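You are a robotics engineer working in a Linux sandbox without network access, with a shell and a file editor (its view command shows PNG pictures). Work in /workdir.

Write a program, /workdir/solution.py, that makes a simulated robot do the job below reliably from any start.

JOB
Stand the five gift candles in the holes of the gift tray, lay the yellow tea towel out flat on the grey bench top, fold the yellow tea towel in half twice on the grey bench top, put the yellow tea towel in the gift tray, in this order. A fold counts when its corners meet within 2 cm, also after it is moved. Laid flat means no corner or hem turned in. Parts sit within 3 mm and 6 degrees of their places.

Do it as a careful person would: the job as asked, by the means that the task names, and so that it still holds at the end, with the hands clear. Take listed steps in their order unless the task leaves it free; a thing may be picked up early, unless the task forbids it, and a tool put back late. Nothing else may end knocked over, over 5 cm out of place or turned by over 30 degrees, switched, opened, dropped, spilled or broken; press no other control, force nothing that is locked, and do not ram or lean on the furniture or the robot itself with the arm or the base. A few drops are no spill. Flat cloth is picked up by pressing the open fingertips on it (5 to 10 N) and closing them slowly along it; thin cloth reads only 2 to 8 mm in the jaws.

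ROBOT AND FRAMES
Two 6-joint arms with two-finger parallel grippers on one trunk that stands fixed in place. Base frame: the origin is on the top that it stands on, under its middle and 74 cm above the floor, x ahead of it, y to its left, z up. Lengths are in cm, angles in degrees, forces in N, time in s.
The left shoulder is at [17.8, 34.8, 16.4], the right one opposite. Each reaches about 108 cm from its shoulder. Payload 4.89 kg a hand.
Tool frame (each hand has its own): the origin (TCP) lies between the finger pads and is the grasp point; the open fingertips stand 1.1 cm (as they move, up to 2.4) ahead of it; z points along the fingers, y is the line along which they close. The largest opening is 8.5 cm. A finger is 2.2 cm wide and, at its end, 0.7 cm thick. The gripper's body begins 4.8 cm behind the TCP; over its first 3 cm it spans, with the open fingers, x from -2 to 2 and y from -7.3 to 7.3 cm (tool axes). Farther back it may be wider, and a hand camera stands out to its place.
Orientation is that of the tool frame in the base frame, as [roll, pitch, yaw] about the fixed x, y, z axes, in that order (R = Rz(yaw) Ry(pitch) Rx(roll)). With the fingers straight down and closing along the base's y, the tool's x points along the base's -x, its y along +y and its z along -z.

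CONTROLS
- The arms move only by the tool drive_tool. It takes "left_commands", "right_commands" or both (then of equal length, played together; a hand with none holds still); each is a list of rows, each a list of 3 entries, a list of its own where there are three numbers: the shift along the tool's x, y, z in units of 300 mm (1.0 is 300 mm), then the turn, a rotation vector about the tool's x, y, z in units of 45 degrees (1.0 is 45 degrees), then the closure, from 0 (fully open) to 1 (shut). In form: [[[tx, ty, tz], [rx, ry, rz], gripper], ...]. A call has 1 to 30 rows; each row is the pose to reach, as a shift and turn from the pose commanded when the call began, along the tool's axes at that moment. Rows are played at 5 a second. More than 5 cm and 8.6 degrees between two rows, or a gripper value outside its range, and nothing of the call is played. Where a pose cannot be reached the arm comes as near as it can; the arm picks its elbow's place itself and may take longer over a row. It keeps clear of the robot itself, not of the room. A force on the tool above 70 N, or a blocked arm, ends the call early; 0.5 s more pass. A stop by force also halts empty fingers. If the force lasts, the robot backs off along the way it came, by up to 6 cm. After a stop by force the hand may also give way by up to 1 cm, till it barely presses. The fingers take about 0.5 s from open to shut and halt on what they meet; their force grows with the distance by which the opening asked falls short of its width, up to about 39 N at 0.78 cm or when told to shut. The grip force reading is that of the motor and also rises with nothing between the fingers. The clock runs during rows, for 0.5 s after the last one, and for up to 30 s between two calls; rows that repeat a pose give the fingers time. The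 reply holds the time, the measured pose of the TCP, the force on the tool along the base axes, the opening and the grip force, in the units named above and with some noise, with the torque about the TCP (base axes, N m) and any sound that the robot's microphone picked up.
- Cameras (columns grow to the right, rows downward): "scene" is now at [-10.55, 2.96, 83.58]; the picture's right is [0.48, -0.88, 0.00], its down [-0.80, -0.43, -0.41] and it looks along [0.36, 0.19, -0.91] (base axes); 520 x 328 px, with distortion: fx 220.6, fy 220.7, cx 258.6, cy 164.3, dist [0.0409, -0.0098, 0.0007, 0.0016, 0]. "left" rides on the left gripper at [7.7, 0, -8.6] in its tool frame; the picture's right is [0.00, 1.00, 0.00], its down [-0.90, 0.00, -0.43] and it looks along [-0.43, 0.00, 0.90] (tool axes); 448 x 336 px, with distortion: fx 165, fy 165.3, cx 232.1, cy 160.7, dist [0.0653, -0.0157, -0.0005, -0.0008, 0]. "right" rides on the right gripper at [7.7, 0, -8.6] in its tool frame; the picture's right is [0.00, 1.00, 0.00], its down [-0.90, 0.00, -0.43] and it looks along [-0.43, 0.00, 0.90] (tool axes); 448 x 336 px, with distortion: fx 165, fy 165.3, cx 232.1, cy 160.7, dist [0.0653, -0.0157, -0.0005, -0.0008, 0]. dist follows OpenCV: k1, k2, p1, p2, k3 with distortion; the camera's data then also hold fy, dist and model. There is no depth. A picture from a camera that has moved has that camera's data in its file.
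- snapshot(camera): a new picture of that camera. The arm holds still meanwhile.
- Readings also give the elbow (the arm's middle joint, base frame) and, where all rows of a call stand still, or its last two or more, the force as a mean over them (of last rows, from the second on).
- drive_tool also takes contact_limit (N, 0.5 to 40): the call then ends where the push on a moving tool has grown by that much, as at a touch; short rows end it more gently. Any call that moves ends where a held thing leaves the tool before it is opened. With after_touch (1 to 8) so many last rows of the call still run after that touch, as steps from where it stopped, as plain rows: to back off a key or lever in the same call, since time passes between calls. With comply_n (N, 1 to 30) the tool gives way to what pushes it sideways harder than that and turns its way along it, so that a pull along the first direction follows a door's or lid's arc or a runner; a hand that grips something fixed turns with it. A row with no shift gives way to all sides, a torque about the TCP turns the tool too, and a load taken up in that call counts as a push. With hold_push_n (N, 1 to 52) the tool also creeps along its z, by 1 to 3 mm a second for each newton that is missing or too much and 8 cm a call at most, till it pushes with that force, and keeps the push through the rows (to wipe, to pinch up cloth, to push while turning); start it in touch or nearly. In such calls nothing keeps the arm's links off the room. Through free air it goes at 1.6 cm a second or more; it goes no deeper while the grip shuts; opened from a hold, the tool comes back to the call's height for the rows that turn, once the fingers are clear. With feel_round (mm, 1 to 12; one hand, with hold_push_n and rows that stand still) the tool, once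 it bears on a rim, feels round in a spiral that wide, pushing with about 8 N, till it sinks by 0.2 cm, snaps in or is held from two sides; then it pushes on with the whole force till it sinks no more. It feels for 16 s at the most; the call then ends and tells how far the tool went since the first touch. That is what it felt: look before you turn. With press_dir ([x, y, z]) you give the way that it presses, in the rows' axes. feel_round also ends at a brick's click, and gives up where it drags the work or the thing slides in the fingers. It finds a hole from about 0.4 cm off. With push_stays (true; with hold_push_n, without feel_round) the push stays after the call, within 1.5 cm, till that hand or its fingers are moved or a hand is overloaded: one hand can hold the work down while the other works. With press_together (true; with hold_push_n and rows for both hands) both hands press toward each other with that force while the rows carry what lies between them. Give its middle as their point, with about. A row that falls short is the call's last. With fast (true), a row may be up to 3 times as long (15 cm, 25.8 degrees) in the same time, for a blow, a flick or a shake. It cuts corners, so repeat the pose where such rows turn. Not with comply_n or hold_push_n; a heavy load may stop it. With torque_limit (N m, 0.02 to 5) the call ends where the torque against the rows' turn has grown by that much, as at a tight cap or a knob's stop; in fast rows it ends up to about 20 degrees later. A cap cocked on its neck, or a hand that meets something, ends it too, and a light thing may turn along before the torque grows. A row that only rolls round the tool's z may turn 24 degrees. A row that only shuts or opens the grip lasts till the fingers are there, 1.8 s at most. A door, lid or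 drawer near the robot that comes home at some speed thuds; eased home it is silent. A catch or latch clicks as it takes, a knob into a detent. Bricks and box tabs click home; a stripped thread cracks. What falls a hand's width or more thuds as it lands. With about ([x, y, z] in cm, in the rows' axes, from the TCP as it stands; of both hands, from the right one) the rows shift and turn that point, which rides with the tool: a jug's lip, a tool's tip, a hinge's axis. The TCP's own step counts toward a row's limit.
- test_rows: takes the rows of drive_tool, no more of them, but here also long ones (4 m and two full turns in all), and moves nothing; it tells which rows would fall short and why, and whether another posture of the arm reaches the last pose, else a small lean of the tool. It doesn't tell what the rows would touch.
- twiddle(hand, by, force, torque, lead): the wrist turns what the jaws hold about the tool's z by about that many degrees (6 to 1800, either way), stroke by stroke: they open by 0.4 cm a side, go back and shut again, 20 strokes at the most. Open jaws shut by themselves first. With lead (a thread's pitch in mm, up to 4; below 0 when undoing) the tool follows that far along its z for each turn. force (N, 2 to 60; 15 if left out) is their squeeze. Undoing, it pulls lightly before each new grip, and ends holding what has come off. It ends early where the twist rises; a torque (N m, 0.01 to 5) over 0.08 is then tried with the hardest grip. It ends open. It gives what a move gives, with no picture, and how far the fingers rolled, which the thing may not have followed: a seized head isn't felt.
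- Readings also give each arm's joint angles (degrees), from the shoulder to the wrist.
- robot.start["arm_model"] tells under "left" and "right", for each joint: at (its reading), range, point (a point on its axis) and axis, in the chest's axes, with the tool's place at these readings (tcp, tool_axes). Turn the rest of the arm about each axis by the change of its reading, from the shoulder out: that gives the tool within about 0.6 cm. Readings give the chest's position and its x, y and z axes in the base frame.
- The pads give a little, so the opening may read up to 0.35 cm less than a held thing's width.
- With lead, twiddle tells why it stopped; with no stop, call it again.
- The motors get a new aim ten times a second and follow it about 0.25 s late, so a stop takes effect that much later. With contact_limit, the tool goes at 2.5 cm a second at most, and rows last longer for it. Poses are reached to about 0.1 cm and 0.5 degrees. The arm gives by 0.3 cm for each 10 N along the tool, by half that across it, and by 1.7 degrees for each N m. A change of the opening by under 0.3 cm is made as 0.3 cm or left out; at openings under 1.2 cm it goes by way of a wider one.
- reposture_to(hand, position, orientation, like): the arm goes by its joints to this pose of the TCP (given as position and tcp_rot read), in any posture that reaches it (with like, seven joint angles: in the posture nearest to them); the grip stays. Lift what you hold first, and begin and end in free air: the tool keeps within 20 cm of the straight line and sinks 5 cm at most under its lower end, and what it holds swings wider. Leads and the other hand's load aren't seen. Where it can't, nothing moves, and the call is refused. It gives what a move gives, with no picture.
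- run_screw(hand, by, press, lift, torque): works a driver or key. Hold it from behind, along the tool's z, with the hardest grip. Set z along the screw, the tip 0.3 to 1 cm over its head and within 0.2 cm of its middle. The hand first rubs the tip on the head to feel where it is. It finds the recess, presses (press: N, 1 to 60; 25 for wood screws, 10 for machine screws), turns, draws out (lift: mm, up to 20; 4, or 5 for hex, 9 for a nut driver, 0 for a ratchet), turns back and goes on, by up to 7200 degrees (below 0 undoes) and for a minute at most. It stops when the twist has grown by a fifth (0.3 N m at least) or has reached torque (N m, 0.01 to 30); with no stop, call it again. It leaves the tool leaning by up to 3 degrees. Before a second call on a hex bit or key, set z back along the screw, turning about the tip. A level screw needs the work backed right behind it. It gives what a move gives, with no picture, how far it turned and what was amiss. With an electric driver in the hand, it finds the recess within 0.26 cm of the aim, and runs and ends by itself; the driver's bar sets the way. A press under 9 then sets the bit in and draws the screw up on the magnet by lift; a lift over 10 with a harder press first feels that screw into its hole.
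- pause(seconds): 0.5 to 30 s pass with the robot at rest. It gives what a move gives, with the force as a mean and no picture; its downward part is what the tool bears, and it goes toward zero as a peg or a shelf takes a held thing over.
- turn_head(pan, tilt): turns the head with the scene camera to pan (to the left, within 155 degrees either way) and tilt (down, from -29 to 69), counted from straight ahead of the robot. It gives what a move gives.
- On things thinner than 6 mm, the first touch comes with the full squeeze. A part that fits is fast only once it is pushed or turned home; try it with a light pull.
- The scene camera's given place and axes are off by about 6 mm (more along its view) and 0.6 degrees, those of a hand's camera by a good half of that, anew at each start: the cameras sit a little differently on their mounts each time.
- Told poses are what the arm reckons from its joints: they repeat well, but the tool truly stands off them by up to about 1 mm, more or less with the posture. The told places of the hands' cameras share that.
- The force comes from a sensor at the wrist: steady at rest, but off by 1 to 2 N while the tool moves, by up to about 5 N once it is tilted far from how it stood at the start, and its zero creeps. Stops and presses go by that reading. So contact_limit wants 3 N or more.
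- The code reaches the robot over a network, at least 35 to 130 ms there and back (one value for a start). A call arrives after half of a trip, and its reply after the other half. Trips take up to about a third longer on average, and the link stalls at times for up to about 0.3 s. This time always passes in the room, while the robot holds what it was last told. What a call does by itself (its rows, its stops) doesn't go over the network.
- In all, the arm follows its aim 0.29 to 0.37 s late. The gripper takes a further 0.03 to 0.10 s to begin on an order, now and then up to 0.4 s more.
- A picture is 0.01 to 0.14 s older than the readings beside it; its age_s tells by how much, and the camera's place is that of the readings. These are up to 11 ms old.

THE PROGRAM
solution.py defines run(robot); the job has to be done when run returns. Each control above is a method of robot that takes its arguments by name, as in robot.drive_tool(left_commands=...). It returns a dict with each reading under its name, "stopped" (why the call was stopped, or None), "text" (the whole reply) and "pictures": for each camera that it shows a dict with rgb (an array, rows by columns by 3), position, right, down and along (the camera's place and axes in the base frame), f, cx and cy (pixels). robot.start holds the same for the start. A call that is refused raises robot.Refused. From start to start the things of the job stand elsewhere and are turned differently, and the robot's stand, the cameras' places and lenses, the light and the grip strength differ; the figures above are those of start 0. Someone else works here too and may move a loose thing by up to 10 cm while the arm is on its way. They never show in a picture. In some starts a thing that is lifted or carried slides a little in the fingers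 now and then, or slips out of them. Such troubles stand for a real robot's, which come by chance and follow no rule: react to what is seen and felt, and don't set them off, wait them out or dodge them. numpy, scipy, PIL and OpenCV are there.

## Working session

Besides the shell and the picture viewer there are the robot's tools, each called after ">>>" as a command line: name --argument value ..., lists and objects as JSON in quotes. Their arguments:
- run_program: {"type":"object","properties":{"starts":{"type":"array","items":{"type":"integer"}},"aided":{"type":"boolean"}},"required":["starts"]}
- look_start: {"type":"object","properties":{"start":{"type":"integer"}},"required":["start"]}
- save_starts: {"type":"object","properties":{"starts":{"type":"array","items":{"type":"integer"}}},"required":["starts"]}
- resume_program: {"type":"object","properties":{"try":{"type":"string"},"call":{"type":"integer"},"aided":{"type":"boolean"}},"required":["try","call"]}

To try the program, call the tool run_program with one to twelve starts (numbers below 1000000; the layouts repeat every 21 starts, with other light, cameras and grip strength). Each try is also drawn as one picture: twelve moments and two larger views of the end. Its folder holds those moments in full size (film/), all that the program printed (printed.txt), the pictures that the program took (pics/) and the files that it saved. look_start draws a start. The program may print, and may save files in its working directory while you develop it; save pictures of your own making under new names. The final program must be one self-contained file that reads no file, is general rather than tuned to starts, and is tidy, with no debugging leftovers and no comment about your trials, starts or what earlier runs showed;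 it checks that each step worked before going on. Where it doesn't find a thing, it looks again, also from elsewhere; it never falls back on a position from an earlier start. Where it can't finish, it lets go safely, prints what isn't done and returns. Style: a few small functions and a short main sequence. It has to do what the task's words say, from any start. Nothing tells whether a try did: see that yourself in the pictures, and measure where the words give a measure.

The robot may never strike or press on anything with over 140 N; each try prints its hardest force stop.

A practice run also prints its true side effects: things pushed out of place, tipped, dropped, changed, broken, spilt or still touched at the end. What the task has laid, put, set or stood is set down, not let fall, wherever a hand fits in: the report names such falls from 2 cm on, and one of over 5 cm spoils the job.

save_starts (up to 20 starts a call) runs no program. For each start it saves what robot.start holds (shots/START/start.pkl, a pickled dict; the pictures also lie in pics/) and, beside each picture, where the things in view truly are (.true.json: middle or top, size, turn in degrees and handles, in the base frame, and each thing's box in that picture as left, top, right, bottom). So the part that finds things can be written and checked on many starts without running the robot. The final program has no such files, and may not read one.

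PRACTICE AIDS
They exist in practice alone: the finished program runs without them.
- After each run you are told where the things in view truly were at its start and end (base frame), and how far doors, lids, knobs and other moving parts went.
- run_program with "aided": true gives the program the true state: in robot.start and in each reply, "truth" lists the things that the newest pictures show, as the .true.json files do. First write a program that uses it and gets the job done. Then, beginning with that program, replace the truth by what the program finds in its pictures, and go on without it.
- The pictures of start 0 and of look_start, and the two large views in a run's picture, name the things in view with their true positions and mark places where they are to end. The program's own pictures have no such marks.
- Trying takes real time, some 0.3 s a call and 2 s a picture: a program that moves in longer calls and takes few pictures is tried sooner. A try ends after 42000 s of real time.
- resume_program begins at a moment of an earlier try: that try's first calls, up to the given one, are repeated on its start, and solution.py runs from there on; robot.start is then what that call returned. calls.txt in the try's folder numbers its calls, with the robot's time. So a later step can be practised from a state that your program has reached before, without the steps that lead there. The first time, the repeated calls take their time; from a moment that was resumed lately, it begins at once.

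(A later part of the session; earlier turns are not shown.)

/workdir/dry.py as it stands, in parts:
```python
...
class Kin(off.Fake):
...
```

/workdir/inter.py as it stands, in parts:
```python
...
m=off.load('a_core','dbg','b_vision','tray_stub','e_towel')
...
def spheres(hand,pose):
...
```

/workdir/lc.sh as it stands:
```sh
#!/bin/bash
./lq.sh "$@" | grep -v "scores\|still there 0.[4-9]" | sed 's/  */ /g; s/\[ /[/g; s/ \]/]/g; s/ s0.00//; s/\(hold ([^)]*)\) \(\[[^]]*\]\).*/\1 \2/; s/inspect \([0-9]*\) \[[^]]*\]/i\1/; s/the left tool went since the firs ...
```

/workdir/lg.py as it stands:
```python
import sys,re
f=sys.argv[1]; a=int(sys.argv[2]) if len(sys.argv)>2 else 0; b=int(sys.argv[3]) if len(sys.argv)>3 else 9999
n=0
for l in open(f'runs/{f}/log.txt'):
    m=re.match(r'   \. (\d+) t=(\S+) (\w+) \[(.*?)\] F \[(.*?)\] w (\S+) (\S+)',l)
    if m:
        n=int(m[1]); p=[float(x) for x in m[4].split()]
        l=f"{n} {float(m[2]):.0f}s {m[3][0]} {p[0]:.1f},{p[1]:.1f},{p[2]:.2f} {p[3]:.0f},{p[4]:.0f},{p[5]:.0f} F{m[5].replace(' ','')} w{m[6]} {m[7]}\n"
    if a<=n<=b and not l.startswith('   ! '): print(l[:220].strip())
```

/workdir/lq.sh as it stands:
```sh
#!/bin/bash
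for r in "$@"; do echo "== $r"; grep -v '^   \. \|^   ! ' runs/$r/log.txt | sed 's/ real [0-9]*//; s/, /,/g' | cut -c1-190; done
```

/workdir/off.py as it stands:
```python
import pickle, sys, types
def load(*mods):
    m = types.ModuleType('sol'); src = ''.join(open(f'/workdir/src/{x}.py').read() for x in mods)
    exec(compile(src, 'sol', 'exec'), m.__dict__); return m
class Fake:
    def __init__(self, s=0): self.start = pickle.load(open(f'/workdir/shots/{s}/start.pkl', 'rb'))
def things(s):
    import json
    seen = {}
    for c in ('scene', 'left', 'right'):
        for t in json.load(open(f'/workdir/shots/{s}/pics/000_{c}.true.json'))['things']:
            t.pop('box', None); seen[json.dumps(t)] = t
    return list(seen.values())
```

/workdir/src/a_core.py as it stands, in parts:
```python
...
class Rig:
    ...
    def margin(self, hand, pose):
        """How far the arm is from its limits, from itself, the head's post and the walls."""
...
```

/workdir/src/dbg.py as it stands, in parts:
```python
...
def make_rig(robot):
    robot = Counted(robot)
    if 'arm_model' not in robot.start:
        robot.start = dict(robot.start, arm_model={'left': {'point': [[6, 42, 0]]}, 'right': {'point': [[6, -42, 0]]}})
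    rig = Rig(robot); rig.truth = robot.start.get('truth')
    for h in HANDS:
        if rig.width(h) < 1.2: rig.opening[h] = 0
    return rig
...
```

>>> run_program --starts '[24,27,29,31,34]' --aided true

```text
start 24: the program ran to its end; ended at 441 s after 176 calls; force stops 0; side effects: none; picture: runs/030_start24/film.png
truly, at the start (base frame, cm): gift tray middle [29.6, 10.3, 1.5], turned 60.0 degrees; gift candle middle [50.9, 46.9, 3.5], turned 97.0 degrees; gift candle middle [44.4, 37.1, 1.9], turned 2.0 degrees; gift candle middle [37.7, 53.0, 1.9], turned 4.0 degrees; gift candle middle [32.2, 36.6, 1.9], turned -173.0 degrees; gift candle middle [17.4, 30.1, 1.9], turned 87.0 degrees; yellow tea towel middle [35.6, -19.3, 2.1], its own corners [[24.1, -24.8, 0.1], [31.1, -18.0, 0.1], [35.5, -11.6, 4.8], [52.5, -25.8, 0.2]], 24% lying open; grey bench top top [15.7, -10.4, 0.0], turned -90.0 degrees; gift tray top [28.2, 7.7, 0.5], turned 60.0 degrees; tealight pack middle [49.2, -46.8, 1.0], turned 93.0 degrees; birthday candle pack middle [41.4, -46.8, 0.9], turned 93.0 degrees; matchbox middle [33.8, -46.8, 0.8], turned 93.0 degrees; green mailer right inner wall middle [39.5, -58.6, 0.2], turned to 0.0 degrees (shut 90.0, open 0.0); green mailer right front ear middle [48.6, -66.7, 0.2], turned to -0.0 degrees (shut 90.0, open 0.0); green mailer right wall top middle [39.5, -62.1, 0.2], turned to 0.0 degrees (shut 90.0, open 0.0)
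truly, at the end (base frame, cm): gift tray middle [30.3, 10.1, 1.5], turned 59.0 degrees; gift candle middle [41.5, 16.9, 3.1], turned 108.0 degrees; gift candle middle [30.8, 23.1, 3.1], turned -89.0 degrees; gift candle middle [36.2, 19.9, 3.1], turned -110.0 degrees; gift candle middle [46.8, 13.7, 3.1], turned -9.0 degrees; gift candle middle [25.4, 26.3, 3.1], turned 61.0 degrees; yellow tea towel middle [35.6, -19.3, 2.1], its own corners [[24.1, -24.8, 0.1], [31.1, -18.0, 0.1], [35.7, -11.6, 5.1], [52.5, -25.8, 0.2]], 23% lying open; grey bench top top [15.7, -10.4, 0.0], turned -90.0 degrees; gift tray top [28.8, 7.6, 0.5], turned 59.0 degrees; tealight pack middle [49.2, -46.8, 1.0], turned 93.0 degrees; birthday candle pack middle [41.4, -46.8, 0.9], turned 93.0 degrees; green mailer right inner wall middle [39.5, -58.6, 0.2], turned to 0.0 degrees (shut 90.0, open 0.0); green mailer right wall top middle [39.5, -62.1, 0.2], turned to 0.0 degrees (shut 90.0, open 0.0); matchbox middle [33.8, -46.8, 0.8], turned 93.0 degrees; green mailer right front ear middle [48.6, -66.7, 0.2], turned to -0.0 degrees (shut 90.0, open 0.0); green mailer right outer wall middle [39.5, -65.7, 0.2], turned to -0.0 degrees (shut 90.0, open 0.0)
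truly, parts that move: green mailer right inner wall turns from 90 (shut) to 0 (open) degrees: 0 at the start, 0 to 0 on the way, 0 at the end; green mailer right front ear turns from 90 (shut) to 0 (open) degrees: -0 at the start, -0 to -0 on the way, -0 at the end; green mailer right wall top turns from 90 (shut) to 0 (open) degrees: 0 at the start, 0 to 0 on the way, 0 at the end; green mailer right outer wall turns from 90 (shut) to 0 (open) degrees: -0 at the start, -0 to -0 on the way, -0 at the end; green mailer front wall turns from 90 (shut) to 0 (open) degrees: 0 at the start, 0 to 0 on the way, 0 at the end

start 27: the program ran to its end; ended at 366 s after 149 calls; force stops 0; side effects: none; picture: runs/030_start27/film.png
truly, at the start (base frame, cm): gift tray middle [37.3, 15.5, 1.5], turned 95.0 degrees; gift candle middle [42.9, 35.3, 1.9], turned 177.0 degrees; gift candle middle [42.4, 51.8, 1.9], turned -179.0 degrees; gift candle middle [51.2, 36.0, 1.9], turned 3.0 degrees; gift candle middle [30.2, 35.4, 1.9], turned -180.0 degrees; gift candle middle [23.5, 50.9, 1.9], turned -178.0 degrees; yellow tea towel middle [29.6, -11.5, 2.3], its own corners [[20.3, -20.0, 0.1], [23.5, -11.5, 0.1], [22.3, -5.9, 0.1], [47.2, -12.1, 0.1]], 23% lying open; grey bench top top [15.7, -10.4, 0.0], turned -90.0 degrees; gift tray top [37.6, 12.6, 0.5], turned 95.0 degrees; tealight pack middle [49.2, -46.8, 1.0], turned 93.0 degrees; birthday candle pack middle [41.4, -46.8, 0.9], turned 93.0 degrees; green t-shirt middle [15.7, 69.3, 3.6], its own corners (two of the hem, then the upper outer ends) [[23.6, 69.0, 0.3], [16.1, 67.1, 0.2], [13.8, 79.3, 0.1], [21.6, 62.2, 0.3]], the middle of its top edge [6.3, 74.6, 0.2], 18% lying open
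truly, at the end (base frame, cm): gift tray middle [37.5, 15.5, 1.5], turned 95.0 degrees; gift candle middle [30.3, 26.5, 3.1], turned -40.0 degrees; gift candle middle [42.7, 27.6, 3.1], turned -51.0 degrees; gift candle middle [36.4, 27.0, 3.1], turned 176.0 degrees; gift candle middle [48.8, 28.0, 3.1], turned 143.0 degrees; gift candle middle [24.2, 25.9, 3.1], turned 142.0 degrees; yellow tea towel middle [29.6, -11.5, 2.3], its own corners [[20.3, -20.0, 0.1], [23.5, -11.5, 0.1], [22.3, -5.9, 0.1], [47.2, -12.1, 0.1]], 23% lying open; grey bench top top [15.7, -10.4, 0.0], turned -90.0 degrees; gift tray top [37.7, 12.6, 0.5], turned 95.0 degrees; tealight pack middle [49.2, -46.8, 1.0], turned 93.0 degrees; birthday candle pack middle [41.4, -46.8, 0.9], turned 93.0 degrees; green mailer right inner wall middle [39.5, -58.6, 0.2], turned to 0.0 degrees (shut 90.0, open 0.0); green mailer right wall top middle [39.5, -62.1, 0.2], turned to 0.0 degrees (shut 90.0, open 0.0); matchbox middle [33.8, -46.8, 0.8], turned 93.0 degrees; green mailer right front ear middle [48.6, -66.7, 0.2], turned to -0.0 degrees (shut 90.0, open 0.0); green mailer right outer wall middle [39.5, -65.7, 0.2], turned to -0.0 degrees (shut 90.0, open 0.0)
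truly, parts that move: green mailer right inner wall turns from 90 (shut) to 0 (open) degrees: 0 at the start, 0 to 0 on the way, 0 at the end; green mailer right wall top turns from 90 (shut) to 0 (open) degrees: 0 at the start, 0 to 0 on the way, 0 at the end; green mailer right front ear turns from 90 (shut) to 0 (open) degrees: -0 at the start, -0 to -0 on the way, -0 at the end; green mailer right outer wall turns from 90 (shut) to 0 (open) degrees: -0 at the start, -0 to -0 on the way, -0 at the end; green mailer right lid wing turns from 90 (shut) to 0 (open) degrees: 0 at the start, 0 to 0 on the way, 0 at the end; green mailer back wall turns from 90 (shut) to 0 (open) degrees: -0 at the start, -0 to -0 on the way, -0 at the end

start 29: the program ran to its end; ended at 463 s after 191 calls; force stops 0; side effects: none; picture: runs/030_start29/film.png
truly, at the start (base frame, cm): gift tray middle [32.8, 16.5, 1.5], turned 13.0 degrees; gift candle middle [50.1, 51.8, 1.9], turned -178.0 degrees; gift candle middle [43.3, 44.2, 3.5], turned 92.0 degrees; gift candle middle [32.6, 36.3, 1.9], turned -172.0 degrees; gift candle middle [33.3, 46.9, 3.5], turned 30.0 degrees; gift candle middle [18.8, 44.8, 3.0], turned 76.0 degrees; yellow tea towel middle [39.0, -12.2, 1.9], its own corners [[27.7, -14.7, 0.1], [35.7, -9.7, 0.1], [36.9, -3.5, 0.1], [51.8, -25.4, 0.1]], 25% lying open; grey bench top top [15.7, -10.3, 0.0], turned -90.0 degrees; gift tray top [29.9, 15.8, 0.5], turned 13.0 degrees; green t-shirt middle [15.6, 69.3, 3.6], its own corners (two of the hem, then the upper outer ends) [[23.6, 69.0, 0.3], [16.1, 67.1, 0.2], [13.8, 79.3, 0.1], [21.6, 62.2, 0.3]], the middle of its top edge [6.3, 74.7, 0.2], 18% lying open; tealight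 pack middle [49.2, -46.8, 1.0], turned 93.0 degrees; candle board middle [36.5, 44.0, 0.5], turned 92.0 degrees; birthday candle pack middle [41.4, -46.8, 0.9], turned 93.0 degrees
truly, at the end (base frame, cm): gift tray middle [33.4, 15.9, 1.5], turned 11.0 degrees; gift candle middle [46.9, 5.8, 3.1], turned 24.0 degrees; gift candle middle [45.8, 12.0, 3.1], turned 72.0 degrees; gift candle middle [42.3, 30.1, 3.1], turned 125.0 degrees; gift candle middle [43.5, 24.0, 3.1], turned -11.0 degrees; gift candle middle [44.7, 17.9, 3.1], turned 87.0 degrees; yellow tea towel middle [39.0, -12.2, 1.9], its own corners [[27.7, -14.7, 0.1], [35.7, -9.7, 0.1], [36.9, -3.5, 0.1], [51.8, -25.4, 0.1]], 25% lying open; grey bench top top [15.7, -10.3, 0.0], turned -90.0 degrees; gift tray top [30.5, 15.3, 0.5], turned 11.0 degrees; tealight pack middle [49.2, -46.8, 1.0], turned 93.0 degrees; birthday candle pack middle [41.4, -46.8, 0.9], turned 93.0 degrees; green mailer right inner wall middle [39.5, -58.6, 0.2], turned to 0.0 degrees (shut 90.0, open 0.0); green mailer right wall top middle [39.5, -62.1, 0.2], turned to 0.0 degrees (shut 90.0, open 0.0); matchbox middle [33.8, -46.8, 0.8], turned 93.0 degrees; green mailer right front ear middle [48.6, -66.7, 0.2], turned to -0.0 degrees (shut 90.0, open 0.0); green mailer right outer wall middle [39.5, -65.7, 0.2], turned to -0.0 degrees (shut 90.0, open 0.0)
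truly, parts that move: green mailer right inner wall turns from 90 (shut) to 0 (open) degrees: 0 at the start, 0 to 0 on the way, 0 at the end; green mailer right wall top turns from 90 (shut) to 0 (open) degrees: 0 at the start, 0 to 0 on the way, 0 at the end; green mailer right front ear turns from 90 (shut) to 0 (open) degrees: -0 at the start, -0 to -0 on the way, -0 at the end; green mailer right outer wall turns from 90 (shut) to 0 (open) degrees: -0 at the start, -0 to -0 on the way, -0 at the end; green mailer right back ear turns from 90 (shut) to 0 (open) degrees: 0 at the start, 0 to 0 on the way, 0 at the end; green mailer right lid wing turns from 90 (shut) to 0 (open) degrees: 0 at the start, 0 to 0 on the way, 0 at the end; green mailer back wall turns from 90 (shut) to 0 (open) degrees: -0 at the start, -0 to -0 on the way, -0 at the end

start 31: the program ran to its end; ended at 592 s after 259 calls; force stops 0; side effects: none; picture: runs/030_start31/film.png
truly, at the start (base frame, cm): gift tray middle [26.8, 16.3, 1.5], turned 12.0 degrees; gift candle middle [48.6, 44.0, 3.5], turned 86.0 degrees; gift candle middle [41.8, 52.4, 1.9], turned -7.0 degrees; gift candle middle [37.2, 38.1, 3.0], turned -165.0 degrees; gift candle middle [17.5, 56.4, 1.9], turned -115.0 degrees; yellow tea towel middle [40.4, -10.0, 2.1], its own corners [[28.6, -13.4, 0.1], [36.1, -7.0, 0.1], [37.3, -2.3, 0.1], [55.2, -20.2, 0.1]], 25% lying open; grey bench top top [15.7, -10.4, 0.0], turned -90.0 degrees; gift tray top [23.9, 15.7, 0.5], turned 12.0 degrees; candle board middle [35.0, 44.9, 0.5], turned 86.0 degrees
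truly, at the end (base frame, cm): gift tray middle [26.1, 15.8, 1.5], turned 11.0 degrees; gift candle middle [36.3, 24.0, 3.1], turned 60.0 degrees; gift candle middle [35.0, 30.1, 3.1], turned 45.0 degrees; gift candle middle [38.5, 18.2, 3.9], turned 83.0 degrees; gift candle middle [38.7, 11.9, 3.1], turned -166.0 degrees; gift candle middle [18.1, 57.6, 1.9], turned -113.0 degrees; yellow tea towel middle [40.4, -10.0, 2.1], its own corners [[28.6, -13.4, 0.1], [36.1, -7.0, 0.1], [37.2, -2.3, 0.1], [55.2, -20.2, 0.1]], 25% lying open; grey bench top top [15.7, -10.4, 0.0], turned -90.0 degrees; gift tray top [23.3, 15.2, 0.5], turned 11.0 degrees; green t-shirt middle [15.7, 69.3, 3.6], its own corners (two of the hem, then the upper outer ends) [[23.6, 69.0, 0.3], [16.1, 67.1, 0.2], [13.8, 79.3, 0.1], [21.6, 62.2, 0.3]], the middle of its top edge [6.3, 74.6, 0.2], 17% lying open; tealight pack middle [49.2, -46.8, 1.0], turned 93.0 degrees; birthday candle pack middle [41.4, -46.8, 0.9], turned 93.0 degrees; green mailer right inner wall middle [39.5, -58.6, 0.2], turned to 0.0 degrees (shut 90.0, open 0.0); green mailer right wall top middle [39.5, -62.1, 0.2], turned to 0.0 degrees (shut 90.0, open 0.0); matchbox middle [33.8, -46.8, 0.8], turned 93.0 degrees; green mailer right front ear middle [48.6, -66.7, 0.2], turned to -0.0 degrees (shut 90.0, open 0.0)
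truly, parts that move: green mailer right inner wall turns from 90 (shut) to 0 (open) degrees: 0 at the start, 0 to 0 on the way, 0 at the end; green mailer right wall top turns from 90 (shut) to 0 (open) degrees: 0 at the start, 0 to 0 on the way, 0 at the end; green mailer right front ear turns from 90 (shut) to 0 (open) degrees: -0 at the start, -0 to -0 on the way, -0 at the end

start 34: the program ran to its end; ended at 356 s after 151 calls; force stops 0; side effects: none; picture: runs/030_start34/film.png
truly, at the start (base frame, cm): gift tray middle [33.1, 18.2, 1.5], turned 107.0 degrees; gift candle middle [50.0, 41.5, 3.5], turned -55.0 degrees; gift candle middle [41.6, 52.8, 1.9], turned 1.0 degrees; gift candle middle [35.5, 44.2, 3.5], turned 90.0 degrees; gift candle middle [28.7, 44.2, 3.5], turned 90.0 degrees; yellow tea towel middle [35.2, -13.9, 1.9], its own corners [[23.8, -19.1, 0.1], [30.4, -12.2, 0.1], [30.7, -6.3, 0.1], [53.3, -19.6, 0.1]], 26% lying open; grey bench top top [15.7, -10.4, 0.0], turned -90.0 degrees; gift tray top [34.0, 15.4, 0.5], turned 107.0 degrees; candle board middle [35.5, 44.2, 0.5], turned 90.0 degrees; tealight pack middle [49.2, -46.8, 1.0], turned 93.0 degrees; birthday candle pack middle [41.4, -46.8, 0.9], turned 93.0 degrees; matchbox middle [33.8, -46.8, 0.8], turned 93.0 degrees
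truly, at the end (base frame, cm): gift tray middle [32.8, 17.8, 1.5], turned 106.0 degrees; gift candle middle [35.7, 30.5, 3.1], turned -141.0 degrees; gift candle middle [23.8, 27.3, 3.1], turned -22.0 degrees; gift candle middle [29.8, 28.9, 3.1], turned 29.0 degrees; gift candle middle [17.8, 25.5, 3.1], turned 22.0 degrees; gift candle middle [41.6, 32.2, 3.1], turned -66.0 degrees; yellow tea towel middle [35.2, -13.9, 1.9], its own corners [[23.8, -19.1, 0.1], [30.4, -12.2, 0.1], [30.7, -6.3, 0.1], [53.3, -19.6, 0.1]], 26% lying open; grey bench top top [15.7, -10.4, 0.0], turned -90.0 degrees; gift tray top [33.6, 15.0, 0.5], turned 106.0 degrees; tealight pack middle [49.2, -46.8, 1.0], turned 93.0 degrees; birthday candle pack middle [41.4, -46.8, 0.9], turned 93.0 degrees; green mailer right inner wall middle [39.5, -58.6, 0.2], turned to 0.0 degrees (shut 90.0, open 0.0); green mailer right wall top middle [39.5, -62.1, 0.2], turned to 0.0 degrees (shut 90.0, open 0.0); matchbox middle [33.8, -46.8, 0.8], turned 93.0 degrees; green mailer right front ear middle [48.6, -66.7, 0.2], turned to -0.0 degrees (shut 90.0, open 0.0); green mailer right outer wall middle [39.5, -65.7, 0.2], turned to -0.0 degrees (shut 90.0, open 0.0)
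truly, parts that move: green mailer right inner wall turns from 90 (shut) to 0 (open) degrees: 0 at the start, 0 to 0 on the way, 0 at the end; green mailer right wall top turns from 90 (shut) to 0 (open) degrees: 0 at the start, 0 to 0 on the way, 0 at the end; green mailer right front ear turns from 90 (shut) to 0 (open) degrees: -0 at the start, -0 to -0 on the way, -0 at the end; green mailer right outer wall turns from 90 (shut) to 0 (open) degrees: -0 at the start, -0 to -0 on the way, -0 at the end; green mailer right lid wing turns from 90 (shut) to 0 (open) degrees: 0 at the start, 0 to 0 on the way, 0 at the end; green mailer lid turns from 90 (shut) to 0 (open) degrees: -0 at the start, -0 to -0 on the way, -0 at the end
```

```bash
cd /workdir && ./lc.sh 030_start24 030_start29 030_start31
```

```text
== 030_start24 contrast 0.68 contrast 0.68
# survey 25 51.5 [29.62 10.26] 60.3 [0 0 0 0 0] i31 0:0 s0.84 [0.11 -0.09 -0.04] 0:0 s0.77 hold (0,1.1) [50.82 46.81 3.59] goal [40.71 17.18 3.1] [-0. -0. 48.] held 38 [0.12 -0.02 -0.17] 0:1 above 0.1 [-0.1 -0.2 1.2] contrast 0.67
# survey 50 108.9 [29.67 10.28] 60.4 [0 1 0 0 0] i56 90:90 s0.84 [0.11 -0.02 0.02] 90:90 s0.76 hold (53,1.5) [44.29 37.08 1.93] goal [29.95 23.34 3.1] [42.88 31.15 36.] held 63 [0.03 -0.01 -0.03] 0:1 above 0.14 [1.3 -0.5 3.2] contrast 0.67
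# survey 75 168.9 [29.67 10.26] 60.4 [0 1 0 1 0] i81 90:90 s0.86 [0.06 -0.02 -0.06] 90:90 s0.82 hold (-53,1.5) [37.67 52.99 1.98] goal [35.35 20.26 3.1] [-26.5 -45.9 60.] held 88 [-0.02 0.02 -0.07] 0:0 above 1.6 [-1. 0.8 1.9] !!  [0.62,-0.05,-0.01] felt 0.01 contrast 0.66
# survey 101 246.7 [30.13 10.55] 59.1 [0 1 1 1 0] i107 90:90 s0.87 [0.06 -0.06 -0.11] 90:90 s0.79 hold (-53,1.5) [32.19 36.54 2.02] goal [46.67 14.06 3.1] [-53. 0. -0.] held 114 [-0.08 0.01 -0.27] 0:1 above 1.89 [2.6 3.9 0.2] !!  [-0.19,0.01,-1.65] !! stopped in row 5 (left hand): it sank and bears again,or is held from two sides; the commanded pose is now the measured one felt 0.23 contrast 0.65
# survey 127 308.0 [30.18 10.59] 59.4 [1 1 1 1 0] i133 90:90 s0.74 [0.05 -0.04 -0.06] 90:90 s0.81 hold (115,-1.4) [17.38 30.06 1.98] goal [25.7 12.09 2.4] [-16.07 -19.15 -130.04] held 140 [0.14 -0.05 -0.17] 90:90 above 0.11 [-0.3 0.3 1.4] contrast 0.65
# survey 152 366.5 [30.21 10.6] 59.4 [1 1 1 1 0] i158 41:90 s0.71 [0.05 0.02 0.01] 90:90 s0.66 hold (53,1.5) [25.55 12.22 2.41] goal [25.39 26.81 3.1] [53. -0. 0.] held 165 [-0.01 -0.05 0.01] 0:1 above 1.57 [0.2 -1. 3.4] !!  [-0.05,-0.61,0.02] felt 0.05 contrast 0.63
# survey 176 440.9 [30.44 10.13] 59.5 [1 1 1 1 1]
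== 030_start29 contrast 0.7 contrast 0.72
# survey 25 53.1 [32.78 16.38] 13.5 [0 0 0 0 0] i31 0:0 s0.80 [-0.04 -0.17 0.18] 0:0 s0.73 hold (0,1.1) [33.26 46.73 3.32] goal [42.52 25.09 3.1] [-0. -0. -0.] held 38 [0.08 -0. -0.29] 0:0 above 0.25 [-0.3 -0.1 0.1] contrast 0.7
# survey 50 108.7 [32.77 16.39] 13.4 [0 0 0 1 0] i56 0:0 s0.86 [0.05 -0.19 0.11] 0:0 s0.73 hold (0,1.1) [43.21 44.01 3.43] goal [45.4 13.03 3.1] [-0. -0. -0.] held 63 [0.1 -0.05 0.03] 0:0 above 1.6 [0.3 -0.1 -0.4] !!  [-0.09,-0.61,-0.01] felt -0.07 contrast 0.7
# survey 76 180.5 [33. 15.98] 12.1 [0 1 0 1 0] i82 90:90 s0.87 [0.02 -0.08 0.] 90:90 s0.73 hold (53,1.5) [32.58 36.22 1.9]TROUBLE the way to the candle is blocked contrast 0.71
# survey 95 224.2 [33. 16.] 12.0 [0 1 0 1 0] i101 17:20 s0.78 [0.08 -0.06 -0.04] 18:20 s0.64 hold (-45,1.5) [18.74 44.74 3.07] !! margin left -2.4 [19.29 44.78 7.23 27.58 -0.42 178.98] goal [44.24 18.39 3.1] [-44.02 -9.36 12.]TROUBLE the left hand can't reach [21. 45. 13.] !! margin left -1.1 [20.66 44.72 12.09 27.19 -0.58 178.98] !! margin left -1.1 [20.64 44.71 6.55 27.19 -0.63 179.05] contrast 0.71
# survey 117 279.2 [32.99 15.96] 12.1 [0 1 0 1 0] i123 0:0 s0.82 [-0. -0.18 -0.02] 0:0 s0.68 hold (30,1.5) [21.61 44.62 3.52] goal [44.23 18.38 3.1] [29.34 6.24 12.] held 130 [-0.05 -0.02 -0.06] 0:0 above 0.07 [0.9 -0.9 2.5] contrast 0.7
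# survey 142 332.2 [33.01 16.] 12.0 [0 1 1 1 0] i148 90:90 s0.85 [0.07 -0.03 0.03] 90:90 s0.77 hold (-53,1.5) [50.03 51.77 1.9] goal [46.85 6.27 3.1] [-35.46 39.39 -48.] held 155 [-0.07 0.03 0.02] 0:1 above 1.55 [-1. 0.5 -2.8] !!  [0.0,-0.64,-0.03] felt 0.01 contrast 0.69
# survey 168 409.3 [33.45 15.72] 11.1 [1 1 1 1 0] i174 90:90 s0.85 [0. -0.1 -0.] 90:90 s0.78 hold (-53,1.5) [32.6 36.2 1.9] goal [42.34 30.11 3.1] [-16.38 50.41 -72.] held 181 [-0.18 0.04 -0.11] 0:0 above 0.15 [-0.2 -0.8 0.6] contrast 0.67
# survey 191 462.4 [33.46 15.77] 10.9 [1 1 1 1 1]
== 030_start31 contrast 0.7 contrast 0.69
# survey 25 52.0 [26.76 16.29] 11.8 [0 0 0 0 0] i31 0:0 s0.83 [0.07 -0.19 -0.09] 0:0 s0.70 hold (0,1.1) [48.57 43.81 3.61] goal [36.75 24.71 3.1] [-0. -0. 0.] held 38 [0.14 0.01 -0.15] 0:0 above 1.76 [-0.4 0.1 0.1] !!  [-0.06,-0.07,-1.61] !! stopped in row 5 (left hand): it sank and bears again,or is held from two sides; the commanded pose is now the measured one felt 0.15 contrast 0.68
# survey 51 109.8 [26.81 16.28] 11.7 [0 0 0 1 0] i57 0:0 s0.82 [0.05 -0.19 -0.19] 0:0 s0.68 hold (15,1.1) [30.14 42.01 3.7] goal [39.33 12.54 3.1] [15. -0. 0.] held 64 [0.12 -0.02 -0.23] 0:2 above 0.26 [0.7 -0.1 1.1] contrast 0.69
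# survey 76 163.6 [26.81 16.26] 11.7 [0 1 0 1 0] i82 55:54 s0.75 [-0.12 -0.26 0.5] 90:54 s0.59 hold (-45,1.5) [37.1 37.84 2.39] goal [38.07 18.6 3.1] [-44.02 -9.36 12.] held 89 [-0.3 -0. 0.52] 0:144 above 1.61 [-0.4 -1.2 0.4] !!  [0.4,0.32,-0.54] !! stopped in row 5 (left hand): it sank and bears again,or is held from two sides; the commanded pose is now the measured one felt 1.08 contrast 0.68
# survey 102 229.2 [26.19 16.27] 11.7 [0 1 1 1 0] i108 90:90 s0.90 [-0.04 -0.16 -0.03] 90:90 s0.81 hold (-115,-1.4) [17.55 56.24 1.91] !! left hand out of reach,approached as far as the arm can: row 12 (row 12: the arm would meet the robot's body; short by 0.3 cm and 0.0 degrees)TROUBLE the way to the candle is blocked contrast 0.69
# survey 121 275.5 [26.21 16.28] 11.6 [0 1 1 1 0] i127 90:90 s0.89 [-0. -0.09 -0.02] 90:90 s0.83 hold (-53,1.5) [41.81 52.31 1.92] goal [34.97 30.74 3.1] [-16.38 -50.41 72.] held 134 [0.02 0.01 -0.03] 0:0 above 1.52 [0.2 -0.2 -0.1] !!  [-0.06,-0.6,-0.02] felt 0.07 contrast 0.66
# survey 147 351.2 [26.13 15.74] 10.9 [0 1 1 1 1] i153 90:90 s0.84 [-0.01 -0.15 -0.01] 90:90 s0.80 hold (-90,1.4) [17.51 56.25 1.9] goal [26.28 15.2 2.4] [0. 0. -0.]TROUBLE the left hand can't reach [20. 45. 13.] contrast 0.66
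# survey 169 405.2 [26.18 15.8] 10.7 [0 1 1 1 1] i175 90:90 s0.89 [0.02 -0.08 0.01] 90:90 s0.81 hold (115,-1.4) [17.67 56.52 1.9] still there 0.35 !! left hand out of reach,approached as far as the arm can: row 15 (row 15: the arm would meet the robot's body; short by 0.7 cm and 0.0 degrees)TROUBLE the way to the candle is blocked contrast 0.66
# survey 188 446.6 [26.16 15.79] 10.8 [0 1 1 1 1] i194 41:0 s0.55 [23.66 -12.26 11.08] 90:0 s0.19TROUBLE the candle is not where it seemed to be contrast 0.66
# survey 204 478.9 [26.19 15.79] 10.8 [0 1 1 1 1] i210 90:90 s0.87 [0.03 -0.08 0.01] 90:90 s0.84 hold (-90,0) [17.66 56.52 1.9] goal [26.34 15.25 2.4] [0. 0. 0.]TROUBLE the left hand can't reach [21. 43. 13.] contrast 0.65
# survey 226 533.3 [26.19 15.82] 10.6 [0 1 1 1 1] i232 90:0 s0.47 [24.34 -8.21 10.82] 90:0 s0.32TROUBLE the candle is not where it seemed to be contrast 0.66
# survey 242 565.2 [26.15 15.76] 10.8 [0 1 1 1 1] i248 90:90 s0.91 [0.01 -0.04 -0.] 90:90 s0.82 hold (53,1.5) [18.1 57.56 1.9] !! left hand out of reach,approached as far as the arm can: row 9 (row 9: the arm would meet the robot's body; short by 0.5 cm and 1.0 degrees) !! left hand out of reach,approached as far as the arm can: row 5 (row 5: the arm would meet the robot's body; short by 0.5 cm and 1.0 degrees)TROUBLE the way to the candle is blocked !! left hand out of reach,approached as far as the arm can: row 2 (row 2: the arm would meet the robot's body; short by 1.2 cm and 1.0 degrees) !! left hand out of reach,approached as far as the arm can: row 2 (row 2: the arm would meet the robot's body; short by 3.7 cm and 2.0 degrees) !! left hand out of reach,approached as far as the arm can: row 2 (row 2: the arm would meet the robot's body; short by 3.7 cm and 4.0 degrees)FAILED the tray can't be found
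```

```bash
cd /workdir && python3 lg.py 030_start31 108 113 | cut -c1-170; python3 lg.py 030_start31 153 160 | cut -c1-170;  python3 lg.py 030_start31 175 180 | cut -c1-170; python3 lg.py 030_start31 248 259 | cut -c1-170; python3 lg.py 030_start29 82 88| cut -c1-170; cat dry.py inter.py
```

```text
109 252s l 20.8,54.9,10.07 23,-10,156 F0.7,-0.1,0.6 w6.23 0.1
still there 0.8
111 256s l 19.7,55.3,4.52 23,-10,156 F0.9,0.4,1.1 w6.23 0.1
!! left hand out of reach, approached as far as the arm can: row 12 (row 12: the arm would meet the robot's body; short by 0.3 cm and 0.0 degrees)
TROUBLE the way to the candle is blocked
112 257s l 19.7,55.3,4.53 23,-10,156 F1.0,0.3,0.9 w6.23 0.1
113 258s l 21.0,54.7,11.31 22,-11,156 F0.8,0.3,0.2 w6.23 0.0
154 374s l 16.7,57.8,10.30 5,11,156 F0.4,-0.3,-0.3 w6.21 0.1
still there 0.71
156 377s l 16.4,57.1,3.37 5,11,156 F0.3,0.2,-0.2 w6.21 0.1
157 379s l 16.3,57.1,3.39 5,11,156 F0.4,-0.4,-0.5 w3.8 38.8
158 380s l 16.7,57.7,10.36 5,11,156 F0.3,-0.4,-1.6 w3.8 38.4
goal [26.28 15.2   2.4 ] [ 0.  0. -0.]
TROUBLE the left hand can't reach [20. 45. 13.]
159 384s l 16.7,57.8,3.38 5,11,156 F0.3,-0.2,0.6 w3.75 38.6
160 386s l 16.7,57.8,3.37 5,11,156 F0.4,-0.8,-0.4 w6.21 0.0
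176 424s l 20.9,55.2,10.13 23,-10,-23 F1.1,0.4,0.6 w6.21 0.0
still there 0.35
178 428s l 19.7,55.7,3.90 23,-10,-23 F1.1,-0.3,0.8 w6.21 0.0
!! left hand out of reach, approached as far as the arm can: row 15 (row 15: the arm would meet the robot's body; short by 0.7 cm and 0.0 degrees)
TROUBLE the way to the candle is blocked
179 429s l 19.7,55.7,3.90 23,-10,-23 F1.2,-0.2,0.9 w6.21 0.0
180 430s l 21.1,55.1,10.75 23,-10,-23 F1.2,0.0,-0.2 w6.21 0.0
249 584s l 17.1,59.7,13.27 -15,24,-16 F-0.4,-1.4,-0.9 w6.21 0.1
!! left hand out of reach, approached as far as the arm can: row 9 (row 9: the arm would meet the robot's body; short by 0.5 cm and 1.0 degrees)
still there 0.64
251 586s l 16.9,59.5,11.38 -17,24,-17 F-0.7,-1.1,-0.6 w6.21 0.2
!! left hand out of reach, approached as far as the arm can: row 5 (row 5: the arm would meet the robot's body; short by 0.5 cm and 1.0 degrees)
TROUBLE the way to the candle is blocked
252 587s l 16.9,59.5,11.39 -17,24,-17 F-0.8,-1.2,-0.5 w6.21 0.1
253 588s l 15.8,60.9,18.22 -17,24,-17 F-0.7,-1.1,-1.1 w6.21 0.2
254 590s l 17.5,58.9,18.89 -15,23,-16 F-1.1,-1.5,-1.3 w8.51 0.1
!! left hand out of reach, approached as far as the arm can: row 2 (row 2: the arm would meet the robot's body; short by 1.2 cm and 1.0 degrees)
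256 591s l 17.5,58.8,18.97 -16,23,-16 F-0.8,-1.0,-1.0 w8.51 0.0
!! left hand out of reach, approached as far as the arm can: row 2 (row 2: the arm would meet the robot's body; short by 3.7 cm and 2.0 degrees)
258 592s l 17.6,58.8,18.97 -16,23,-16 F-0.8,-1.1,-0.7 w8.51 0.0
!! left hand out of reach, approached as far as the arm can: row 2 (row 2: the arm would meet the robot's body; short by 3.7 cm and 4.0 degrees)
FAILED the tray can't be found
83 201s l 33.2,31.6,9.88 5,-36,99 F-0.1,0.8,-0.4 w6.23 0.0
still there 0.55
85 205s l 33.0,33.8,3.42 5,-36,99 F0.4,1.0,0.1 w6.23 0.0
TROUBLE the way to the candle is blocked
86 206s l 33.0,33.8,3.42 5,-36,99 F0.4,1.0,-0.7 w6.23 0.0
87 208s l 33.4,31.5,10.00 6,-37,98 F0.3,1.3,-0.4 w6.23 0.0
88 213s l 48.9,20.0,33.09 25,-0,0 F0.6,-0.6,1.2 w8.5 0.1
contrast 0.71
"""Kinematic dry run of towel moves with canned vision."""
import sys, os; sys.path.insert(0,'/workdir'); sys.path.insert(0,'/workdir/src')
import off, cam, numpy as np
from scipy.spatial.transform import Rotation as R
class Kin(off.Fake):
    class Refused(Exception): pass
    def __init__(s, n=4):
        super().__init__(n); s.st = dict(s.start, stopped=None, text='time')
    def drive_tool(s, **k):
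        for h in ('left','right'):
            rows = k.get(h+'_commands')
            if not rows: continue
            A = R.from_euler('xyz', s.st[h+'_tcp_rot'], degrees=True); pt, pr = np.zeros(3), R.identity()
            assert len(rows) <= 30
            for t, r, g in rows:
                t, r = np.array(t)*30, R.from_rotvec(np.array(r)*45, degrees=True)
                assert np.linalg.norm(t-pt) <= 5 and np.degrees((pr.inv()*r).magnitude()) <= 8.6
                pt, pr = t, r
            s.st = dict(s.st, **{h+'_position': s.st[h+'_position']+A.apply(t), h+'_tcp_rot': (A*r).as_euler('xyz', degrees=True), h+'_width': max(0.2, 8.5*(1-g))})
            n = len(rows)
        s.st['time'] = round(s.st['time'] + n/5 + 0.8, 1)
        return s.st
    def pause(s, seconds): return s.st
    def snapshot(s, camera): return dict(s.st, pictures={camera: cam.load('/workdir/runs/018_start4/pics/118_right.png')})
from dry import *
m=off.load('a_core','dbg','b_vision','tray_stub','e_towel')
from numpy.linalg import norm
UP=m.UP
def spheres(hand,pose):
    mirror = np.array([1, -1 if hand == "left" else 1, 1])
    base, tcp = np.array([6,-42,16.4]), pose[:3] * mirror
    x, y, z = m.tool_axes(pose).T * mirror
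    wrist = tcp - 24.2 * z
    radius = norm((wrist - base)[:2])
    out = np.r_[m.heading(m.bearing(wrist - base) - np.degrees(np.arcsin(min(1,13.4 / radius)))), 0]
    side = np.array([-out[1], out[0], 0]); link = m.unit(np.cross(z, side))
    fe = wrist - 10 * link - 12.7 * side
    ahead, above = (fe - base) @ out, (fe - base)[2]; reach = np.hypot(ahead, above)
    sh = np.arctan2(ahead, above) - np.arccos(min(1,(42.5 ** 2 + reach ** 2 - 39.2 ** 2) / (85 * reach)))
    elbow = base + 42.5 * (np.sin(sh) * out + np.cos(sh) * UP)
    segs=[('sh',base,base+14*side,7.5),('up',base+13.8*side,elbow+13.8*side,6.0),('el',elbow,elbow+13.8*side,6),('fore',elbow,fe,4.5),('w1',fe,wrist-10*link,4.5),('w2',wrist-10*link,wrist,4.5),('w3',wrist,tcp-12*z,4.5),('cam',tcp+7.7*x-9.6*z,tcp-9*z,3),('fing',tcp-5*z,tcp,2)]
    return [(n,np.linspace(a,b,12)*mirror,r) for n,a,b,r in segs]
def gap(l,r):
    return min((round(norm(a[:,None]-b,axis=-1).min()-ra-rb,1),na,nb) for na,a,ra in spheres('left',np.array(l,float)) for nb,b,rb in spheres('right',np.array(r,float)))
if __name__=='__main__':
    os.chdir('/tmp'); rig=m.make_rig(Kin())
    print(gap([44.7,24.7,25.63,0,-16,-180],[23.7,24.5,25.6,0,0,2]))
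    print(gap([44.7,27,23.5,0,-16,-180],[23.5,26.3,24.2,0,0,2]))
    print(gap([44.6,24.4,32.5,0,-16,-180],[25.1,18.7,32.4,0,0,2]))
    print(gap([17.87,-15.27,12.65,0,0,0],[46,-52,22,0,0,2]))
    for cx in (34,38):
      for ahead in (-90,-80,-100):
        for y0 in (27,22):
            out=[]
            for way,z,p in ((2,24,0),(0,17,0),(8,12,10),(14,6,28),(16,1.6,28)):
                ps=[m.hem_pose(rig,h,np.array([cx,y0])+way*m.heading(ahead)+m.SIDE[h]*10.7*m.heading(ahead+90),z,p,ahead) for h in m.HANDS]
                out.append((gap(*ps),[round(norm(p[3:5])) for p in ps]))
            print(cx,ahead,y0,*[f'{g[0]}{g[1]}/{g[2]}{p}' for g,p in out])
```

```bash
cd /workdir && cat off.py src/kin.py && cat > /tmp/m1.py <<'E'
import sys; sys.path.insert(0,'/workdir')
from inter import *
os.chdir('/tmp'); rig=m.make_rig(Kin())
np.set_printoptions(precision=1,suppress=True,linewidth=200)
for p in [(19.7,55.3,4.52,23,-10,156),(19.7,55.7,3.9,23,-10,-23),(17.1,59.7,13.27,-15,24,-16),(16.9,59.5,11.38,-17,24,-17),(17.5,58.9,18.89,-15,23,-16),(16.3,57.1,3.39,5,11,156)]:
    p=np.array(p,float); S=spheres('left',p)
    print(p, round(rig.margin('left',p),1))
    print('   ',*[f'{n}{a[-1]}' for n,a,r in S])
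    G=sorted((round(norm(a[:,None]-b,axis=-1).min()-ra-rb,1),na,nb) for i,(na,a,ra) in enumerate(S[:2]) for nb,b,rb in S[3:]); print('   ',G[:4])
E
python3 /tmp/m1.py; grep -n "joint\|elbow" runs/030_start31/calls.txt | head -3; sed -n 254,256p runs/030_start31/calls.txt | cut -c1-300
```

```text
import pickle, sys, types
def load(*mods):
    m = types.ModuleType('sol'); src = ''.join(open(f'/workdir/src/{x}.py').read() for x in mods)
    exec(compile(src, 'sol', 'exec'), m.__dict__); return m
class Fake:
    def __init__(self, s=0): self.start = pickle.load(open(f'/workdir/shots/{s}/start.pkl', 'rb'))
def things(s):
    import json
    seen = {}
    for c in ('scene', 'left', 'right'):
        for t in json.load(open(f'/workdir/shots/{s}/pics/000_{c}.true.json'))['things']:
            t.pop('box', None); seen[json.dumps(t)] = t
    return list(seen.values())
import numpy as np
def arm_points(hand, p, R):
    """Elbow, wrist points and joint angles of the elbow-up posture, or None."""
    m = np.array([1., -1, 1]) if hand == 'left' else np.ones(3)
    base = np.array([6., -42, 16.4]); up = np.array([0., 0, 1])
    z, x = R[:, 2] * m, R[:, 0] * m
    c = np.asarray(p) * m - 24.2 * z - base
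    r = np.hypot(c[0], c[1])
    if r < 14: return None
    q1 = np.arctan2(c[1], c[0]) - np.arcsin(13.4 / r)
    u = np.array([np.cos(q1), np.sin(q1), 0]); v = np.array([-u[1], u[0], 0])
    w = np.cross(z, v); s = np.linalg.norm(w)
    if s < 1e-3: return None
    w /= s
    w1 = c - 10 * w - 12.7 * v
    a, h = w1 @ u, w1[2]; d = np.hypot(a, h)
    if not 4 < d < 81.6: return None
    q4 = np.arccos((d * d - 42.5 ** 2 - 39.2 ** 2) / (2 * 42.5 * 39.2))
    q2 = np.arctan2(a, h) - np.arccos((42.5 ** 2 + d * d - 39.2 ** 2) / (2 * 42.5 * d))
    q5 = q2 + q4 + np.arctan2(w[2], w @ u)
    q6 = np.arccos(z @ v)
    q7 = np.arctan2(np.cross(-w, x) @ z, -w @ x)
    elbow = base + 0.7 * v + 42.5 * (np.sin(q2) * u + np.cos(q2) * up)
    return np.degrees([q1, q2, q4, q5, q6, q7]), elbow * m, (base + w1) * m
if __name__ == '__main__':
    from scipy.spatial.transform import Rotation as Rot
    for h,p,e,q in [('left',[34.92, 46.01, 28.02],[179.7, -25.0, -180.0],[-25.6, -15.4, 0.0, 110.6, 72.6, 100.8, -23.5]),('right',[34.94, -20.06, 30.01],[-179.9, -24.8, -180.0],[12.0, -7.3, 0.0, 100.9, 69.3, 85.1, 10.8]),('left',[27.27, 39.55, 16.51],[-179.4, -7.8, 179.9],[-27.8, -40.9, 0.0, 140.9, 92.8, 93.1, -27.7])]:
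        print(arm_points(h,p,Rot.from_euler('xyz',e,degrees=True).as_matrix()),q)
[ 19.7  55.3   4.5  23.  -10.  156. ] 1.5
    sh[17.4 33.8 16.4] up[ 7.8 20.9 55.7] el[ 7.8 20.9 55.7] fore[13.  50.5 27.4] w1[23.3 43.1 27.4] w2[29.1 51.2 26.4] w3[24.4 53.3 15.4] cam[23.2 53.8 12.7] fing[19.7 55.3  4.5]
    [(np.float64(3.3), 'up', 'fore'), (np.float64(3.6), 'sh', 'fore'), (np.float64(3.6), 'sh', 'w1'), (np.float64(3.6), 'sh', 'w2')]
[ 19.7  55.7   3.9  23.  -10.  -23. ] 1.1
    sh[17.5 34.  16.4] up[ 9.  22.2 56.3] el[ 9.  22.2 56.3] fore[13.  50.8 26.8] w1[23.4 43.5 26.8] w2[29.1 51.6 25.8] w3[24.4 53.7 14.8] cam[23.2 54.2 12.1] fing[19.7 55.7  3.9]
    [(np.float64(3.2), 'sh', 'fore'), (np.float64(3.2), 'sh', 'w1'), (np.float64(3.2), 'sh', 'w2'), (np.float64(3.3), 'up', 'fore')]
[ 17.1  59.7  13.3 -15.   24.  -16. ] 3.0
    sh[19.3 46.4 16.4] up[25.7 26.5 53.4] el[25.7 26.5 53.4] fore[ 1.8 57.  39.2] w1[13.8 61.  39.2] w2[11.  69.4 34.6] w3[14.1 64.5 23.8] cam[14.8 63.3 21.2] fing[17.1 59.7 13.3]
    [(np.float64(3.3), 'up', 'fore'), (np.float64(4.3), 'sh', 'fing'), (np.float64(5.9), 'up', 'fing'), (np.float64(7.6), 'sh', 'cam')]
[ 16.9  59.5  11.4 -17.   24.  -17. ] 2.2
    sh[19.1 47.  16.4] up[26.1 27.9 53.7] el[26.1 27.9 53.7] fore[ 1.3 56.5 37.3] w1[13.1 61.  37.3] w2[10.  69.2 32.5] w3[13.5 64.3 21.8] cam[14.3 63.1 19.2] fing[16.9 59.5 11.4]
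    [(np.float64(3.3), 'up', 'fore'), (np.float64(4.2), 'sh', 'fing'), (np.float64(5.7), 'up', 'fing'), (np.float64(6.6), 'sh', 'cam')]
[ 17.5  58.9  18.9 -15.   23.  -16. ] 1.8
    sh[19.3 46.4 16.4] up[26.8 23.2 51.2] el[26.8 23.2 51.2] fore[ 2.2 55.8 44.9] w1[14.2 59.8 44.9] w2[11.4 68.2 40.4] w3[14.5 63.5 29.5] cam[15.2 62.4 26.9] fing[17.5 58.9 18.9]
    [(np.float64(3.3), 'up', 'fore'), (np.float64(3.4), 'sh', 'fing'), (np.float64(4.9), 'up', 'fing'), (np.float64(9.0), 'sh', 'cam')]
[ 16.3  57.1   3.4   5.   11.  156. ] 1.6
    sh[20.  42.7 16.4] up[20.9 20.9 52.9] el[20.9 20.9 52.9] fore[ 6.2 51.2 28.9] w1[18.9 51.9 28.9] w2[18.4 61.7 27.1] w3[17.3 59.4 15.1] cam[17.1 58.8 12.2] fing[16.3 57.1  3.4]
    [(np.float64(3.3), 'up', 'fore'), (np.float64(3.5), 'sh', 'w1'), (np.float64(3.6), 'sh', 'fore'), (np.float64(3.6), 'sh', 'w2')]
254 589.7 s drive_tool
255 589.8 s snapshot
256 590.9 s drive_tool
```

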